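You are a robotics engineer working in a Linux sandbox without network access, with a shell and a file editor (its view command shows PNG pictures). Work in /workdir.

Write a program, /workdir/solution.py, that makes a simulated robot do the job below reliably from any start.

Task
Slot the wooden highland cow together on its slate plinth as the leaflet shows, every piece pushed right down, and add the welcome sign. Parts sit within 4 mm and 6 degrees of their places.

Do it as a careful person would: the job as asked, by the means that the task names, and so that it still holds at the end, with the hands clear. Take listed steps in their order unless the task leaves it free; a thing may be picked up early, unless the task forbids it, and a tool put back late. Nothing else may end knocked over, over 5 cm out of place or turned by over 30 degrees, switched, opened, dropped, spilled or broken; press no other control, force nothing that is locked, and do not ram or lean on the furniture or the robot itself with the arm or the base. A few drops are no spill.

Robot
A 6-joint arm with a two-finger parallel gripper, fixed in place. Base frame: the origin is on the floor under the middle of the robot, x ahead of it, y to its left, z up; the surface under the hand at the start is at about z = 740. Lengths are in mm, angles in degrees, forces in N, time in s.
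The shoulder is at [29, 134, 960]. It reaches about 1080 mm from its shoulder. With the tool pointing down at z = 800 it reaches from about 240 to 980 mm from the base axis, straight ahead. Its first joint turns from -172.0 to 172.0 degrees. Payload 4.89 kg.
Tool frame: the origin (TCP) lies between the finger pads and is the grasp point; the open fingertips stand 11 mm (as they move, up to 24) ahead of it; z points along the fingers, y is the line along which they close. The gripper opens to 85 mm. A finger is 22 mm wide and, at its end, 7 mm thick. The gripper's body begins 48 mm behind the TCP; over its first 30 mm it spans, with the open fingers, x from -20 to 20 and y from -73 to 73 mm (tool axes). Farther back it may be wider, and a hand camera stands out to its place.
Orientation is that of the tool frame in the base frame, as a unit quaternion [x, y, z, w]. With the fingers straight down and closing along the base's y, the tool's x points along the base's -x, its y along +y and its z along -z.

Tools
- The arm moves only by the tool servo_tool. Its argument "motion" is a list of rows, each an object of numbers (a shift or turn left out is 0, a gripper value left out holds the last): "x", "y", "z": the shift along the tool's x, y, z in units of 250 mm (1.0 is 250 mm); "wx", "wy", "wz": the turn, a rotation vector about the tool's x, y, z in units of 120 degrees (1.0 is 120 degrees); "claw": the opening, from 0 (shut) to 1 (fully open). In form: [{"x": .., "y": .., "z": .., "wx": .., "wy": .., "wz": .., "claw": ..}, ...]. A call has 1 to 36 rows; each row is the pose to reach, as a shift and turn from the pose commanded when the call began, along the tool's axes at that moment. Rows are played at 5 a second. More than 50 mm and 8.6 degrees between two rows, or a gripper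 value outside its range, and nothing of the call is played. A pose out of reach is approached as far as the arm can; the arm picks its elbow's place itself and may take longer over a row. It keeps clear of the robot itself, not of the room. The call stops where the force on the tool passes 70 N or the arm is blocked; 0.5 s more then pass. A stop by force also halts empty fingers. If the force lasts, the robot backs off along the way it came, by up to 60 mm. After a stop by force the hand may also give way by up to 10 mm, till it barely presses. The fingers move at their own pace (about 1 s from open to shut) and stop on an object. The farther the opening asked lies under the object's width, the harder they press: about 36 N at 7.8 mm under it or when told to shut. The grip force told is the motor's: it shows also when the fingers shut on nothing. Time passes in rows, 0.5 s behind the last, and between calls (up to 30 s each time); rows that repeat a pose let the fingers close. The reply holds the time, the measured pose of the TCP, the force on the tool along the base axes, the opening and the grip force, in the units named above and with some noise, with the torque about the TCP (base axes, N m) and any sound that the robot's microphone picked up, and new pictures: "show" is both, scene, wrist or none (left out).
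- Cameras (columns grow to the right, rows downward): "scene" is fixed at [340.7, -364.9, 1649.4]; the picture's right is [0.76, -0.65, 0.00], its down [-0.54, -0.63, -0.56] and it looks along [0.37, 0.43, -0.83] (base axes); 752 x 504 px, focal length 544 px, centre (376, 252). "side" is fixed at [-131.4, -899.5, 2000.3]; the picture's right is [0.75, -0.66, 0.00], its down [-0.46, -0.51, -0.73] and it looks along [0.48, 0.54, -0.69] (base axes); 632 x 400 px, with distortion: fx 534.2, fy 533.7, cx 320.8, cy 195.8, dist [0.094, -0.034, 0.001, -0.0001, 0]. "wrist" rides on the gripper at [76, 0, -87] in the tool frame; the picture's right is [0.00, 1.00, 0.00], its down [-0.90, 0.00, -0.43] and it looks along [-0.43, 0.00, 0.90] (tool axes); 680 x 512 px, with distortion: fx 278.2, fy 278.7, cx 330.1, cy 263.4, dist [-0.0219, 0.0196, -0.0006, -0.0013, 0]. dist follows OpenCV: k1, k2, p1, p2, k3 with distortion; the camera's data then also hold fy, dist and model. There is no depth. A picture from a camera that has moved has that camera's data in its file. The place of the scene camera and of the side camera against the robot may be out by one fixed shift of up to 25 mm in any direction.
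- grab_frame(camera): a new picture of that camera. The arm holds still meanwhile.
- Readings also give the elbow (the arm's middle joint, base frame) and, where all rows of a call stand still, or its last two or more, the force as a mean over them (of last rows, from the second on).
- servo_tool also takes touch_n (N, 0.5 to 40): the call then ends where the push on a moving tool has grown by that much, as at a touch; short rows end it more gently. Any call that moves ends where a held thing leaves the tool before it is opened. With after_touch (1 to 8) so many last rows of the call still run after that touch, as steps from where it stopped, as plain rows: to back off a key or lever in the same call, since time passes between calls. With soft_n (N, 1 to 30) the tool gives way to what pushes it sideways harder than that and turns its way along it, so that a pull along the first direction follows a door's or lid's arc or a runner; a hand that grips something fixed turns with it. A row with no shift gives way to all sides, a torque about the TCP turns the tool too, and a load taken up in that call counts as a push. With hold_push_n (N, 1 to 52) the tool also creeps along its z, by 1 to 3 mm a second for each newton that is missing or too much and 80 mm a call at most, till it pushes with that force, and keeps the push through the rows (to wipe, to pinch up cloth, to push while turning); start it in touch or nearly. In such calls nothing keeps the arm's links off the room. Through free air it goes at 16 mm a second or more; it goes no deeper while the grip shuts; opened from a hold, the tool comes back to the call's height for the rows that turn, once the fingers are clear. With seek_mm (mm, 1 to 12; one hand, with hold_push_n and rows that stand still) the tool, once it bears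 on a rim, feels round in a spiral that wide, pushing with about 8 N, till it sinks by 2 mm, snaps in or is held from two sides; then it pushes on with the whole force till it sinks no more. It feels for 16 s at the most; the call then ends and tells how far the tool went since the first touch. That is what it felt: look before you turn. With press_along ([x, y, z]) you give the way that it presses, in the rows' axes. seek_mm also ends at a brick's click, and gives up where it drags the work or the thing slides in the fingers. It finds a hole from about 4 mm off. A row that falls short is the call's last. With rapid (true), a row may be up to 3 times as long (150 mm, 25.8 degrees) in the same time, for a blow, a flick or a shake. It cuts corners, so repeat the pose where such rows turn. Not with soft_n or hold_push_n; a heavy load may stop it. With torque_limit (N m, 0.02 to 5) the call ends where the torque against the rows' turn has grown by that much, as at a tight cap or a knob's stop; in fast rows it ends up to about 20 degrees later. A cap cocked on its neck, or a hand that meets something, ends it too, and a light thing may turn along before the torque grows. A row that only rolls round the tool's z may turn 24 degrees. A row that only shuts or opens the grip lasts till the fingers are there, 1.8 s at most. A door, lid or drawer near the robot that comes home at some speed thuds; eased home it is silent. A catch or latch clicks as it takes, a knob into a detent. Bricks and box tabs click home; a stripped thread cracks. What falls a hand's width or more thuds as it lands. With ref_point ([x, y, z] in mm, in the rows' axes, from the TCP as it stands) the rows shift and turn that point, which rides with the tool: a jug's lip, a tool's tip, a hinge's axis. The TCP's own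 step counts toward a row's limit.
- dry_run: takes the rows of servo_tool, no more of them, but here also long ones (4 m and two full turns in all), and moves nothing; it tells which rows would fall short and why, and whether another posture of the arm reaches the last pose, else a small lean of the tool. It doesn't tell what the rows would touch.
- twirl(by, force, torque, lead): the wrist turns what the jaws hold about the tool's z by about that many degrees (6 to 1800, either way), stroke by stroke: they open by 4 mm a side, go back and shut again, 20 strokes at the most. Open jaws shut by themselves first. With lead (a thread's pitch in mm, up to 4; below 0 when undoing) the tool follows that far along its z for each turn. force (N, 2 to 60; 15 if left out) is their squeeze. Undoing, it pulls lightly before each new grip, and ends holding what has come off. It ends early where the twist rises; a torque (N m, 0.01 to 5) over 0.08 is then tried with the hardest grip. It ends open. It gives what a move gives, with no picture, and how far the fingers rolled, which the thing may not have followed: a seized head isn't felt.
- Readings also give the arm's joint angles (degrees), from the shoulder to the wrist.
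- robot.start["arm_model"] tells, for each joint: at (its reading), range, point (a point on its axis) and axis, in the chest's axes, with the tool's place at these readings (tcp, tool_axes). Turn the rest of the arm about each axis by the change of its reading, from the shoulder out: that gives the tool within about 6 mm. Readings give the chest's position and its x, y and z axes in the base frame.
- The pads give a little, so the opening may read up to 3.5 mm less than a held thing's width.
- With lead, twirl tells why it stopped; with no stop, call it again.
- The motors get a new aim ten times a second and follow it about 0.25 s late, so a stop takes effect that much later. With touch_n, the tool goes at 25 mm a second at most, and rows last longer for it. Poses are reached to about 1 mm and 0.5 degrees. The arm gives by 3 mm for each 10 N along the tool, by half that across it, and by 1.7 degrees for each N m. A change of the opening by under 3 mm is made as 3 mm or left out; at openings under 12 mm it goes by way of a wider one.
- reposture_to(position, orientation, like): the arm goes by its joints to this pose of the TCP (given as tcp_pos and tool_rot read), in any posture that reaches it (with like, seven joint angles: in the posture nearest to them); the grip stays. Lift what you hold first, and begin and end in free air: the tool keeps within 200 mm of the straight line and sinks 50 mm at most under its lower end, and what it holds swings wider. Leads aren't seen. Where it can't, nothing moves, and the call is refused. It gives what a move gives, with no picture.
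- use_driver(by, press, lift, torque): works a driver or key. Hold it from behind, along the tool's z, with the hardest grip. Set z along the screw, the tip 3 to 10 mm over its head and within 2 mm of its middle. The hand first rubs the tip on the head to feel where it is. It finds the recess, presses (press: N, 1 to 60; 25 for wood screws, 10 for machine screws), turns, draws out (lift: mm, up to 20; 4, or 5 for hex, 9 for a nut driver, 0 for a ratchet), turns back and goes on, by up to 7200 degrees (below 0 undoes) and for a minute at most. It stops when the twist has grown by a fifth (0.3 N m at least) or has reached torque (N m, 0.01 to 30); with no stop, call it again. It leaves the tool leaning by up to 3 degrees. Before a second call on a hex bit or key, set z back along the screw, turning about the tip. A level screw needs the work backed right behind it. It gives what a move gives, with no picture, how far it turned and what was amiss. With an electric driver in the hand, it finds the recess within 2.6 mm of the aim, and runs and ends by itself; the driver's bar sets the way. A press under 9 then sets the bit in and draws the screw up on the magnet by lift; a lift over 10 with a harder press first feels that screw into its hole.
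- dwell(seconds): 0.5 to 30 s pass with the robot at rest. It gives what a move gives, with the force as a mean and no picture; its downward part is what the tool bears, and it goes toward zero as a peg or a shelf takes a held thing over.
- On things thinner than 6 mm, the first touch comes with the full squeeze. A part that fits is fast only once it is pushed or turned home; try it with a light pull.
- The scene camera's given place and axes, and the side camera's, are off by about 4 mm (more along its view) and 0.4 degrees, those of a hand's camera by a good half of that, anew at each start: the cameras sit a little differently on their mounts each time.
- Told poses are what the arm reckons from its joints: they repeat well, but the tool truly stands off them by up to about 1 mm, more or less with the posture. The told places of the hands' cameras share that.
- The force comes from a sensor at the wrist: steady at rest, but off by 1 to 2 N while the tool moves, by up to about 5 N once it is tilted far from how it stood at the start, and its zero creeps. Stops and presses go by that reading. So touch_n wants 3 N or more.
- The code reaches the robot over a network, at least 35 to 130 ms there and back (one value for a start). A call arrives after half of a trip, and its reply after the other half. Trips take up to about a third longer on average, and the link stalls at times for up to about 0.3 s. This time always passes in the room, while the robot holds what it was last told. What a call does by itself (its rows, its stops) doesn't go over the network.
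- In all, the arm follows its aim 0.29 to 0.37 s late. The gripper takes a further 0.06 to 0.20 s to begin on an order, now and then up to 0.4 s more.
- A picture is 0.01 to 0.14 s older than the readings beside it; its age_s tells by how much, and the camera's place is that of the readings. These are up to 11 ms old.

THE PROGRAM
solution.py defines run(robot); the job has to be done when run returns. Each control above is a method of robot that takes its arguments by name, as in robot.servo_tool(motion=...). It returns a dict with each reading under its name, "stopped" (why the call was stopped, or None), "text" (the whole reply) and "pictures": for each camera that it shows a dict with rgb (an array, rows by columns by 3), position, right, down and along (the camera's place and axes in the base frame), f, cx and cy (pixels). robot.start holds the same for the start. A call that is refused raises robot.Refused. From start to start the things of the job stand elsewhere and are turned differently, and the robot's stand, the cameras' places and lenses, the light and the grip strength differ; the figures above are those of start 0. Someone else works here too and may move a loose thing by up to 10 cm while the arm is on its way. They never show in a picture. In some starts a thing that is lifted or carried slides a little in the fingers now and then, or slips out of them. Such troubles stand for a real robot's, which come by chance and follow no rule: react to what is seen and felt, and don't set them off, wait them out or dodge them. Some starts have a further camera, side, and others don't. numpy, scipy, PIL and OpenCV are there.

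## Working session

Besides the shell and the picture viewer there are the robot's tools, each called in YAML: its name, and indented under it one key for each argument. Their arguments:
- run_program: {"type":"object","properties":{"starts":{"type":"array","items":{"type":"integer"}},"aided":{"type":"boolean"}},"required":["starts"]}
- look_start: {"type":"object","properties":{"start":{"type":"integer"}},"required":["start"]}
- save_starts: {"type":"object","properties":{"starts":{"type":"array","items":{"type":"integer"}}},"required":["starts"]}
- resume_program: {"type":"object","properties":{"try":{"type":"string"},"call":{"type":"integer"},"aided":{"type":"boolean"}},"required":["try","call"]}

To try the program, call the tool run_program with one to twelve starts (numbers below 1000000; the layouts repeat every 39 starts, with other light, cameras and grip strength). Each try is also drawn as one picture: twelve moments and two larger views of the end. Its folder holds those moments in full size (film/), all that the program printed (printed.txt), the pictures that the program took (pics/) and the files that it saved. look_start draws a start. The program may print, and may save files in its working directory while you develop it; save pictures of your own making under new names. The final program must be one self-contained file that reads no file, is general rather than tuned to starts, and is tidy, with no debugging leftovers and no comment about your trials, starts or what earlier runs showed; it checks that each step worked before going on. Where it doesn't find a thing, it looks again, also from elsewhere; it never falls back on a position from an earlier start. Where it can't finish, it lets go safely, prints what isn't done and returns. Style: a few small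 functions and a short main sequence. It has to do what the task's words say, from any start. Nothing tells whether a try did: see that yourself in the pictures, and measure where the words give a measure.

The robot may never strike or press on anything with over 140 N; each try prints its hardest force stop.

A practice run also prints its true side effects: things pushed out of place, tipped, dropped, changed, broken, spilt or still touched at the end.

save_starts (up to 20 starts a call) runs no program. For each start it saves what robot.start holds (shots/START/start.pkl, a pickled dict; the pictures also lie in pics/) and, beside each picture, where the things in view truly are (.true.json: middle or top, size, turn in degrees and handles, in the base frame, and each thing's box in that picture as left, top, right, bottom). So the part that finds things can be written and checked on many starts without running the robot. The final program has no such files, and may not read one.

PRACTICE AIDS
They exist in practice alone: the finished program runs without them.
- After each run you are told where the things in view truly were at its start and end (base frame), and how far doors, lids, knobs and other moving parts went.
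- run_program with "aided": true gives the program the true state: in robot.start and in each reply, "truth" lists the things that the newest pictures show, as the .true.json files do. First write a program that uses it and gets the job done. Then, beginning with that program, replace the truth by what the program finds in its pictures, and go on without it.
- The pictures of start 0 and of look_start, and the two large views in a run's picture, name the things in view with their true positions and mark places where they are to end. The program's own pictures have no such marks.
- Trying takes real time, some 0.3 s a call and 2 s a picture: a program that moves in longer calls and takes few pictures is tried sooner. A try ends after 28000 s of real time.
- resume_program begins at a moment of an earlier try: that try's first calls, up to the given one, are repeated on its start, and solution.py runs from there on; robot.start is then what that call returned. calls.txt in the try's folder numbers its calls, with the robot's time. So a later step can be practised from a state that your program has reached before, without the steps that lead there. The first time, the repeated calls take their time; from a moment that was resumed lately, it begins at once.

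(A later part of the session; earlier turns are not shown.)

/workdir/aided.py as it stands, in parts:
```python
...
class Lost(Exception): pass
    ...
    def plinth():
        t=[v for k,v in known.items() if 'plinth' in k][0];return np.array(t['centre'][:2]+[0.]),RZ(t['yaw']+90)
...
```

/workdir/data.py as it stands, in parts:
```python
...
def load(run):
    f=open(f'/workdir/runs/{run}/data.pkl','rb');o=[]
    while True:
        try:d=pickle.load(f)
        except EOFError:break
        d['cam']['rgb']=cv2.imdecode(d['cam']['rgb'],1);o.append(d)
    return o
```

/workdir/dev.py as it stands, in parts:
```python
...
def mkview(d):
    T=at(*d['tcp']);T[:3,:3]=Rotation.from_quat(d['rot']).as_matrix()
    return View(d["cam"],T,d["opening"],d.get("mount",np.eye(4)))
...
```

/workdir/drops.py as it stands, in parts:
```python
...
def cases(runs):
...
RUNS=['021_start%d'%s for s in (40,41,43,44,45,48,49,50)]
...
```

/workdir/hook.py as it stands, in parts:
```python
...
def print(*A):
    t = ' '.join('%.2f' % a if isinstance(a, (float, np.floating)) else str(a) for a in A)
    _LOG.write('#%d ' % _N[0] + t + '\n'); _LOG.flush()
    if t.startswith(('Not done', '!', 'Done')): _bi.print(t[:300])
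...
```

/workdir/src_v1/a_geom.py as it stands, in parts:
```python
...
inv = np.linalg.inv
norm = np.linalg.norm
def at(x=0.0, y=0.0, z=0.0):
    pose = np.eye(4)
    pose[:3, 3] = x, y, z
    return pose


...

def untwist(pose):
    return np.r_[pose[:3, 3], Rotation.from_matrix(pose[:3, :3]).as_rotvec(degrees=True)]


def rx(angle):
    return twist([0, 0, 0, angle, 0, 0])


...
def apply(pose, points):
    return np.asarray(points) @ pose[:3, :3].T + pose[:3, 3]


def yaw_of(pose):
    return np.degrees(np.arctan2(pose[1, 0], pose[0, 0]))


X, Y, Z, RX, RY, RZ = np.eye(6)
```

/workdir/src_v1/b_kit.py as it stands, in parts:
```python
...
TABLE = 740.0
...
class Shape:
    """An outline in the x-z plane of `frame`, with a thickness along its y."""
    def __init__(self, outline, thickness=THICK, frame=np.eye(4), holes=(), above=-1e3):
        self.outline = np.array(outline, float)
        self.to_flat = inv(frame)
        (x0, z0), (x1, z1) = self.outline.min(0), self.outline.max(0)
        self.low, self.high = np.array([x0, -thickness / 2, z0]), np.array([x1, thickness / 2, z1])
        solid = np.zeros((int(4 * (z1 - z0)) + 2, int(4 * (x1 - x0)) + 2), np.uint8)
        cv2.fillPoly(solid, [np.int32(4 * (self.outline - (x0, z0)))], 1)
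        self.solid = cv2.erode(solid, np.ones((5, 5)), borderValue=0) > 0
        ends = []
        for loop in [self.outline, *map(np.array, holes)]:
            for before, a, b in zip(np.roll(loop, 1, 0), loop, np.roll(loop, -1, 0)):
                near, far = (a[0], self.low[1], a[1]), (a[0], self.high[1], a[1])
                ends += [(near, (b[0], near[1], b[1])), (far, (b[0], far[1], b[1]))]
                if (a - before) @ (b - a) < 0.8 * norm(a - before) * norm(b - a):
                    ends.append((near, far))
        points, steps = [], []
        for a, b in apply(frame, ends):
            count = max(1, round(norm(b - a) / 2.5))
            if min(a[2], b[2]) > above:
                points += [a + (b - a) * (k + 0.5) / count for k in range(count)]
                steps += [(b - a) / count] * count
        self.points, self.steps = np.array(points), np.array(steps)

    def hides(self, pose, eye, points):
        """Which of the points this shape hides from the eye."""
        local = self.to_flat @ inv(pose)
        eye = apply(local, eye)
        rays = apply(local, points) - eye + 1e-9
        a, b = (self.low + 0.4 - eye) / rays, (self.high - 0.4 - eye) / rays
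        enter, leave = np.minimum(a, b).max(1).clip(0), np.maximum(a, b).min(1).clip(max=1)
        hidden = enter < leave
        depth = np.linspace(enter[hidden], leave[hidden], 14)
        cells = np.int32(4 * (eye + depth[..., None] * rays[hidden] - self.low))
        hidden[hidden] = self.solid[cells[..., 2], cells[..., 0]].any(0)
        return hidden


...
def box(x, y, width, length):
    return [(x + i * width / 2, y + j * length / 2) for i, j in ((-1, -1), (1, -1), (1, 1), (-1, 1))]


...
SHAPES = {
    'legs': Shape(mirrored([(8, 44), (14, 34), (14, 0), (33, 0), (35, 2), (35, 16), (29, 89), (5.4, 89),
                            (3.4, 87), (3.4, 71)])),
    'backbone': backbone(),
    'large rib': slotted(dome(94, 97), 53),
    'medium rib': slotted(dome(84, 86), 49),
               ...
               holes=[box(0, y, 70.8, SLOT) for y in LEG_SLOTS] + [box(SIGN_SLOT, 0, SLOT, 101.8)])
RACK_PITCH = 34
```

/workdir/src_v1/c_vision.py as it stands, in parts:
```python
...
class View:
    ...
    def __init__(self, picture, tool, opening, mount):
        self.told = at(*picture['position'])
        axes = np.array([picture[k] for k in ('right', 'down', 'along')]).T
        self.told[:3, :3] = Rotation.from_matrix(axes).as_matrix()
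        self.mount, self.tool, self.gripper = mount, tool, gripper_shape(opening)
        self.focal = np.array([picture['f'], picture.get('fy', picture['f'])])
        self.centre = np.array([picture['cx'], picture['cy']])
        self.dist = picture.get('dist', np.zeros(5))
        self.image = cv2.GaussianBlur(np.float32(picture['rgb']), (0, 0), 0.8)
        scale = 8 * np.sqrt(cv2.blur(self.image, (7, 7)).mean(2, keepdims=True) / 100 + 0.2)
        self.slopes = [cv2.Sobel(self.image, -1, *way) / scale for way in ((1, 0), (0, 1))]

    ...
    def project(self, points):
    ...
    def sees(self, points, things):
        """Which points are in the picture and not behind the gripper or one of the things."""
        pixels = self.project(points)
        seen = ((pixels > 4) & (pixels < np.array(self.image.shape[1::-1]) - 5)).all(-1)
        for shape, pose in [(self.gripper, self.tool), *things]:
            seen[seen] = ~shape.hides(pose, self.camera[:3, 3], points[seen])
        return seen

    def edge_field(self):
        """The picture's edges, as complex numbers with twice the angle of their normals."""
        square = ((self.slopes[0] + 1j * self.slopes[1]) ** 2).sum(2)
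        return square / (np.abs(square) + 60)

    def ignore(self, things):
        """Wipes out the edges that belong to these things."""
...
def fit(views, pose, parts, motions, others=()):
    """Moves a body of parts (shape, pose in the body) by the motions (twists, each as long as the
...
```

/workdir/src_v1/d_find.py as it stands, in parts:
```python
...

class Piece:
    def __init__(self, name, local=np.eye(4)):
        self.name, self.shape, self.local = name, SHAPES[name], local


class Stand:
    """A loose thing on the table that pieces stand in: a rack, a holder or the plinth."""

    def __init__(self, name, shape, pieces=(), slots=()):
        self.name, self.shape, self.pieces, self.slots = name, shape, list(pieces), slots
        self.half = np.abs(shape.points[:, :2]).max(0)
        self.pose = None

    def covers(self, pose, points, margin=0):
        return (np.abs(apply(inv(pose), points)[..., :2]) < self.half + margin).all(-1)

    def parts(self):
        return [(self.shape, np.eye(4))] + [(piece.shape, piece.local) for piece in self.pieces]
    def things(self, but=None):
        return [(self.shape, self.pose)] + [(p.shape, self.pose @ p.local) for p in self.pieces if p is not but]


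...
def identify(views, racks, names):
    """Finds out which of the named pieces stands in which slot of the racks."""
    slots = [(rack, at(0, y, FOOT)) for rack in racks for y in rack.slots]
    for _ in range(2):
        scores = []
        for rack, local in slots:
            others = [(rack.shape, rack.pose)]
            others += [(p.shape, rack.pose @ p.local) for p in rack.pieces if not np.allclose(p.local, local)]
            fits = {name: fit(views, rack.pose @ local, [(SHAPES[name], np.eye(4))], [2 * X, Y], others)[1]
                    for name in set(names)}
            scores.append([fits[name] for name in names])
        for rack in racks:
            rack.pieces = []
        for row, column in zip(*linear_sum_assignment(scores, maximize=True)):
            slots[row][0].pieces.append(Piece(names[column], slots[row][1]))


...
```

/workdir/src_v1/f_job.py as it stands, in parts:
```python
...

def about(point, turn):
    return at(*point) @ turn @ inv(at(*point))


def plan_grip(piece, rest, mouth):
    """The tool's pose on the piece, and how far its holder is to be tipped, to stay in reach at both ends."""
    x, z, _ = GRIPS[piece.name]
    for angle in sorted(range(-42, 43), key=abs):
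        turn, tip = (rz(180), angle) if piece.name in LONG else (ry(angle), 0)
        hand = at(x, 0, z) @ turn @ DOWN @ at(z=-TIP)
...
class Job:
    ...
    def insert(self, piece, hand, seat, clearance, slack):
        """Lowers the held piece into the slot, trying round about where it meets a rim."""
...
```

```bash
cd /workdir && python - <<'E'
import re
def sub(path, pairs):
    s=open(path).read()
    for a,b in pairs:
        assert s.count(a)==1,(path,a,s.count(a))
        s=s.replace(a,b)
    open(path,'w').write(s)

sub('src/a_geom.py',[('''def untwist(pose):''','''def pose_of(position, matrix):
    pose = at(*position)
    pose[:3, :3] = matrix
    return pose


def untwist(pose):'''),('''def yaw_of(pose):''','''def about(point, turn):
    return at(*point) @ turn @ inv(at(*point))


def raised(pose, height):
    return at(z=max(0, height - pose[2, 3])) @ pose


def yaw_of(pose):''')])

sub('src/b_kit.py',[('''        self.solid = cv2.erode(solid, np.ones((5, 5)), borderValue=0) > 0
''','''        self.solid = cv2.erode(solid, np.ones((5, 5)), borderValue=0) > 0
        self.face = np.insert(np.argwhere(solid[2::4, 2::4].T) + (x0 + 0.5, z0 + 0.5), 1, 0, axis=1)
        self.centre = self.face.mean(0)
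'''),('''    def hides(self, pose, eye, points):''','''    def body(self, pose):
        """Points all through the shape, a few mm apart."""
        layers = np.linspace(self.low[1], self.high[1], int(self.high[1] / 2) + 2)
        return apply(pose @ inv(self.to_flat), self.face[::11, None] + layers[:, None] * Y[:3]).reshape(-1, 3)

    def hides(self, pose, eye, points):'''),
('''RACK_PITCH = 34
''','''RIM = Shape(box(0, 0, 13, 600), 2, at(6.5, 0, -1) @ rx(-90), above=-1)      # the strip along the table's front edge
RACK_PITCH = 34
''')])

sub('src/c_vision.py',[('''        self.told = at(*picture['position'])
        axes = np.array([picture[k] for k in ('right', 'down', 'along')]).T
        self.told[:3, :3] = Rotation.from_matrix(axes).as_matrix()
''','''        axes = np.array([picture[k] for k in ('right', 'down', 'along')]).T
        self.told = pose_of(picture['position'], Rotation.from_matrix(axes).as_matrix())
''')])

sub('src/d_find.py',[('''class Piece:
    def __init__(self, name, local=np.eye(4)):
        self.name, self.shape, self.local = name, SHAPES[name], local
''','''class Piece:
    """`slot` is the piece's place in its stand, `local` how it was last seen to stand there."""

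    def __init__(self, name, stand, slot):
        self.name, self.shape, self.stand = name, SHAPES[name], None
        self.enter(stand, slot)

    def enter(self, stand, slot):
        self.leave()
        self.stand, self.slot, self.local = stand, slot, slot
        stand.pieces.append(self)

    def leave(self):
        if self.stand:
            self.stand.pieces.remove(self)
            self.last, self.stand = (self.stand, self.slot), None
'''),('''    def __init__(self, name, shape, pieces=(), slots=()):
        self.name, self.shape, self.pieces, self.slots = name, shape, list(pieces), slots
''','''    def __init__(self, name, shape, slots=()):
        self.name, self.shape, self.slots, self.pieces = name, shape, slots, []
'''),("slots[row][0].pieces.append(Piece(names[column], slots[row][1]))","Piece(names[column], *slots[row])")])

open('src/d_find.py','a').write('''

# ---------------------------------------------------------------- finding a fallen piece

class EdgeSpace:
    """A grid of cells over the table. For each, two tensors tell for an edge that runs through it in any
    direction how plainly the views show one, and how well they could."""
    CELL = 3.0

    def __init__(self, views, low, high, things):
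        self.low, self.size = np.array(low), np.int32((np.array(high) - low) / self.CELL)
        self.points = self.low + self.CELL * np.indices(self.size).reshape(3, -1).T
        self.tensors = np.zeros((len(self.points), 2, 3, 3), np.float32)
        for view in views:
            seen = view.sees(self.points, things)
            pixels, field = view.project(self.points[seen]), view.edge_field()
            thin = 2 * (gaussian_filter(field, 1) - gaussian_filter(field, 4))
            shown = np.complex64(thin[tuple(np.rint(pixels[:, ::-1]).astype(int).T)].conj())
            axes = np.stack([(view.project(self.points[seen] + way) - pixels) @ (1, 1j) for way in np.eye(3)], 1)
            axes = np.complex64(axes / norm(axes, axis=1, keepdims=True))[..., None]
            self.tensors[seen, 0] -= (shown[:, None, None] * axes * axes.swapaxes(1, 2)).real
            self.tensors[seen, 1] += (axes * axes.swapaxes(1, 2).conj()).real
        self.tensors[self.points[:, 2] < TABLE, 0] = -np.eye(3)

    def plainest(self, count):
        """The places and directions of the plainest edges."""
        cells = np.argsort(-norm(self.tensors[:, 0], axis=(1, 2)))[:5 * count]
        values, vectors = np.linalg.eigh(self.tensors[cells, 0])
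        best = np.argsort(-values[:, 2])[:count]
        return self.points[cells[best]], vectors[best, :, 2]

    def score(self, poses, points, ways):
        """How well the edge points of a shape show at each of the poses."""
        turns = poses[:, :3, :3].swapaxes(1, 2)
        cells = np.rint((points @ turns + poses[:, None, :3, 3] - self.low) / self.CELL).astype(int)
        tensors = self.tensors[np.ravel_multi_index(cells.T, self.size, mode='clip').T]
        ways = np.float32(ways @ turns)
        shown, seen = np.einsum('nmkij,nmij->kn', tensors, ways[..., None] * ways[..., None, :]) / len(points)
        return shown / np.sqrt(seen + 0.5)


def frames(points, ways, random):
    """Poses at the points with their x along the ways, either way round, and rolled at random."""
    ways = ways * random.choice((-1, 1), (len(ways), 1))
    sides = np.cross(ways, random.normal(size=ways.shape))
    sides /= norm(sides, axis=1, keepdims=True)
    poses = np.tile(np.eye(4), (len(ways), 1, 1))
    poses[:, :3] = np.stack([ways, sides, np.cross(ways, sides), points], 2)
    return poses


def jolted(poses, shape, sizes, random):
    """The poses, each moved at random by about its size, mostly in the shape's plane."""
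    jolts = np.tile(np.eye(4), (len(poses), 1, 1))
    turns = random.normal(size=(len(poses), 3)) * sizes * (0.5, 1, 0.5) / norm(shape.high - shape.centre)
    jolts[:, :3, :3] = Rotation.from_rotvec(turns).as_matrix()
    jolts[:, :3, 3] = random.normal(size=(len(poses), 3)) * sizes * (0.8, 0.3, 0.8)
    return poses @ at(*shape.centre) @ jolts @ at(*-shape.centre)


def guesses(space, shape, hints):
    """Likely poses of the shape: it is laid at random along plain edges and round the hints, and shaken into place."""
    random = np.random.default_rng(0)
    some = random.choice(np.flatnonzero(np.abs(shape.steps[:, 1]) < 0.1), 90, replace=False)
    points, ways = shape.points[some], shape.steps[some] / norm(shape.steps[some], axis=1, keepdims=True)
    places, directions = space.plainest(12000)
    pools = [[jolted(np.tile(hint, (12000, 1, 1)), shape, 25, random)] for hint in hints]
    own = (random.integers(len(points), size=len(places)) for _ in range(25))
    pools.append(frames(places, directions, random) @ inv(frames(points[k], ways[k], random)) for k in own)
    for pool in pools:
        poses = np.vstack([batch[np.argsort(-space.score(batch, points[:45], ways[:45]))[:150]] for batch in pool])
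        scores = space.score(poses, points, ways)
        for _ in range(240):
            tried = jolted(poses, shape, random.choice((1, 2, 4, 12), (len(poses), 1)), random)
            new = space.score(tried, points, ways)
            poses, scores = np.where((new > scores)[:, None, None], tried, poses), np.maximum(new, scores)
            best = np.argsort(-scores)[:max(300, int(0.985 * len(poses)))]
            poses, scores = poses[best], scores[best]
        for _ in range(6):
            if len(poses):
                yield poses[0]
                poses = poses[np.abs((poses - poses[0])[:, :3] @ np.diag([40, 40, 40, 1])).max((1, 2)) > 8]


def fit_freely(views, shape, pose, others):
    parts = [(shape, at(*-shape.centre))]
    pose = pose @ at(*shape.centre)
    for motions in [2 * X, 2 * Y, 2 * Z, 4 * RX, 3 * RY, 3 * RZ], [X, Y, Z, 2 * RX, RY, RZ]:
        pose, score = fit(views, pose, parts, motions, others)
    return pose @ at(*-shape.centre), score


def fit_in_slot(views, shape, slot, others):
    """The shape standing anywhere along the slot, and leaning as far as that lets it."""
    fits = [fit(views, slot @ at(x), [(shape, np.eye(4))], [6 * X, 6 * RX], others) for x in (0, -10, 10, -20, 20)]
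    return max(fits, key=lambda found: found[1] + 0.03 * (found is fits[0]))
''')
E
cat > loc.py <<'E'
from drops import *
def job_of(d):
    class R: start=dict(tcp_pos=[0,0,0],tool_rot=[0,1,0,0])
    job=Job(R)
    for s,(n,pose,ps) in zip(job.stands,d['stands']):
        s.pose=pose; s.pieces=[]
        for a,b in ps: Piece(a,s,b)
    return job
if __name__=='__main__':
  sel=[int(a) for a in sys.argv[1:]]; prev={}
  for i,d in enumerate(cases(RUNS)):
    t=d['truth']; shape=SHAPES[d['name']]; old=prev.setdefault(d['run'],[])
    if i not in sel:
        try:
            p,sc=pickle.load(open(f'v/loc{i}.pkl','rb'))[0][:2]
            if norm(apply(p,(shape.low+shape.high)/2)-t['centre'])<6: old.append((shape,p))
        except FileNotFoundError: pass
        continue
    t0=time.time(); job=job_of(d); things=job.things()+old; V=[mkview(v) for v in d['views']]
    for v in V: v.ignore(things)
    x,y,_=d['spot']
    sp=EdgeSpace(V,(x-200,y-200,TABLE-3),(max(job.plinth.pose[0,3]+130,x+100),y+200,TABLE+130),things); t1=time.time()
    G=list(guesses(sp,shape,[d['home'],d['seat']])); t2=time.time()
    R=sorted([(*fit_freely(V,shape,p,things),k) for k,p in enumerate(G)],key=lambda r:-r[1]); t3=time.time()
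    mid=(shape.low+shape.high)/2
    print(i,d['name'],'t %.0f %.0f %.0f'%(t1-t0,t2-t1,t3-t2),' | '.join('%s %.2f k%d'%(np.int32(apply(p,mid)-t['centre']),sc,k) for p,sc,k in R[:4]),flush=True)
    pickle.dump(R,open(f'v/loc{i}.pkl','wb'))
    if norm(apply(R[0][0],mid)-t['centre'])<6: old.append((shape,R[0][0]))
E
sed -i 's/Stand("backbone.s holder", holder(170, 44, \[0\]), .*/Stand("backbone'"'"'s holder", holder(170, 44, [0])),/; s/Stand("sign.s holder", holder(120, 44, \[0\]), .*/Stand("sign'"'"'s holder", holder(120, 44, [0]))]/' src/f_job.py
timeout 570 python loc.py 0 1 2 3 4 5 6 7 8 10 11 12 14 15 16 17 20 21 22 23 26 29 31 34
```

```text
0 legs t 10 9 2 [0 0 1] 0.61 k14 | [0 0 1] 0.61 k12 | [0 0 0] 0.61 k15 | [0 0 0] 0.61 k13
1 legs t 12 9 2 [-41 248 -23] 0.50 k12 | [-44 245  -9] 0.28 k13 | [-253   79  -26] 0.24 k17 | [-253   78  -24] 0.24 k15
2 legs t 11 9 2 [135 -62 -38] 0.47 k12 | [133   1 -36] 0.46 k16 | [134  13 -38] 0.44 k13 | [132  11 -34] 0.44 k14
3 large rib t 10 8 2 [-1  2  1] 0.60 k17 | [-1  2  1] 0.60 k12 | [-1  2  1] 0.60 k15 | [-1  2  1] 0.60 k13
4 medium rib t 10 8 2 [-1  2  0] 0.48 k13 | [-1  2  0] 0.48 k12 | [-1  2  0] 0.48 k14 | [-1  2  0] 0.48 k17
5 medium rib t 13 9 3 [0 2 0] 0.50 k12 | [0 2 0] 0.50 k14 | [0 1 1] 0.44 k15 | [0 2 2] 0.43 k13
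6 horns t 11 9 3 [0 0 0] 0.57 k13 | [0 0 0] 0.57 k12 | [0 0 0] 0.57 k14 | [0 0 0] 0.57 k15
7 face t 11 9 2 [-1  1  0] 0.38 k13 | [-1  1  0] 0.38 k2 | [-1  2  0] 0.38 k1 | [-1  2  0] 0.37 k0
8 muzzle t 9 7 1 [-1  2  1] 0.62 k13 | [-1  2  1] 0.62 k12 | [-1  2  0] 0.62 k15 | [-1  2  1] 0.60 k14
10 large rib t 9 8 2 [ 689 -412  769] 0.16 k17 | [ 696 -380  762] 0.16 k13 | [ 699 -416  765] 0.14 k16 | [ 689 -422  768] 0.13 k14
11 medium rib t 10 9 2 [1 2 0] 0.49 k12 | [1 2 0] 0.49 k16 | [1 2 0] 0.49 k13 | [1 2 0] 0.49 k14
12 medium rib t 13 8 2 [1 1 0] 0.31 k0 | [1 0 0] 0.28 k4 | [1 0 0] 0.27 k1 | [315  -4 -17] 0.21 k12
14 muzzle t 9 7 1 [0 1 1] 0.63 k13 | [0 1 1] 0.63 k16 | [0 1 1] 0.63 k12 | [0 1 1] 0.63 k17
15 fringe t 11 8 1 [1 0 1] 0.44 k14 | [1 0 1] 0.44 k12 | [1 0 1] 0.44 k15 | [1 0 1] 0.44 k13
16 sign t 9 7 1 [0 1 0] 0.62 k12 | [0 1 0] 0.59 k14 | [70 94 -5] 0.39 k16 | [70 85 -5] 0.34 k13
17 tail t 8 7 2 [1 1 0] 0.43 k12 | [1 1 0] 0.43 k14 | [-118 -103   12] 0.34 k1 | [-116 -101   15] 0.32 k0
20 medium rib t 8 8 2 [-1  1  0] 0.56 k12 | [-1  1  0] 0.56 k13 | [-1  1  0] 0.56 k14 | [-1  1  1] 0.55 k15
21 small rib t 9 8 2 [-1  0  1] 0.42 k13 | [-1  0  1] 0.42 k16 | [-1  0  1] 0.42 k14 | [-1  0  1] 0.41 k17
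22 fringe t 10 7 1 [ 141 -232   60] 0.45 k12 | [ 143 -209   56] 0.44 k17 | [ 133 -204   69] 0.44 k13 | [ 135 -196   68] 0.41 k14
23 tail t 8 7 2 [-43 229  16] 0.30 k12 | [-43 239  17] 0.29 k13 | [-3  2  0] 0.26 k16 | [-20   5   9] 0.25 k1
26 horns t 9 8 2 [-2  0  2] 0.42 k12 | [-39 161 -16] 0.22 k17 | [ 35  83 -13] 0.19 k15 | [-15 130 -36] 0.17 k13
29 large rib t 8 7 2 [-1  0  1] 0.56 k14 | [-1  0  1] 0.55 k13 | [-1 -1  5] 0.46 k12 | [ 0 -2 10] 0.35 k15
31 small rib t 10 8 2 [-1  1  0] 0.36 k0 | [-137   18   -7] 0.33 k16 | [-136  -29   -7] 0.32 k14 | [-137    3   -8] 0.32 k17
34 tail t 8 8 2 [ 118 -131  -26] 0.28 k15 | [-10   1   5] 0.21 k13 | [4 7 3] 0.20 k8 | [-76 -97 -28] 0.19 k0
```

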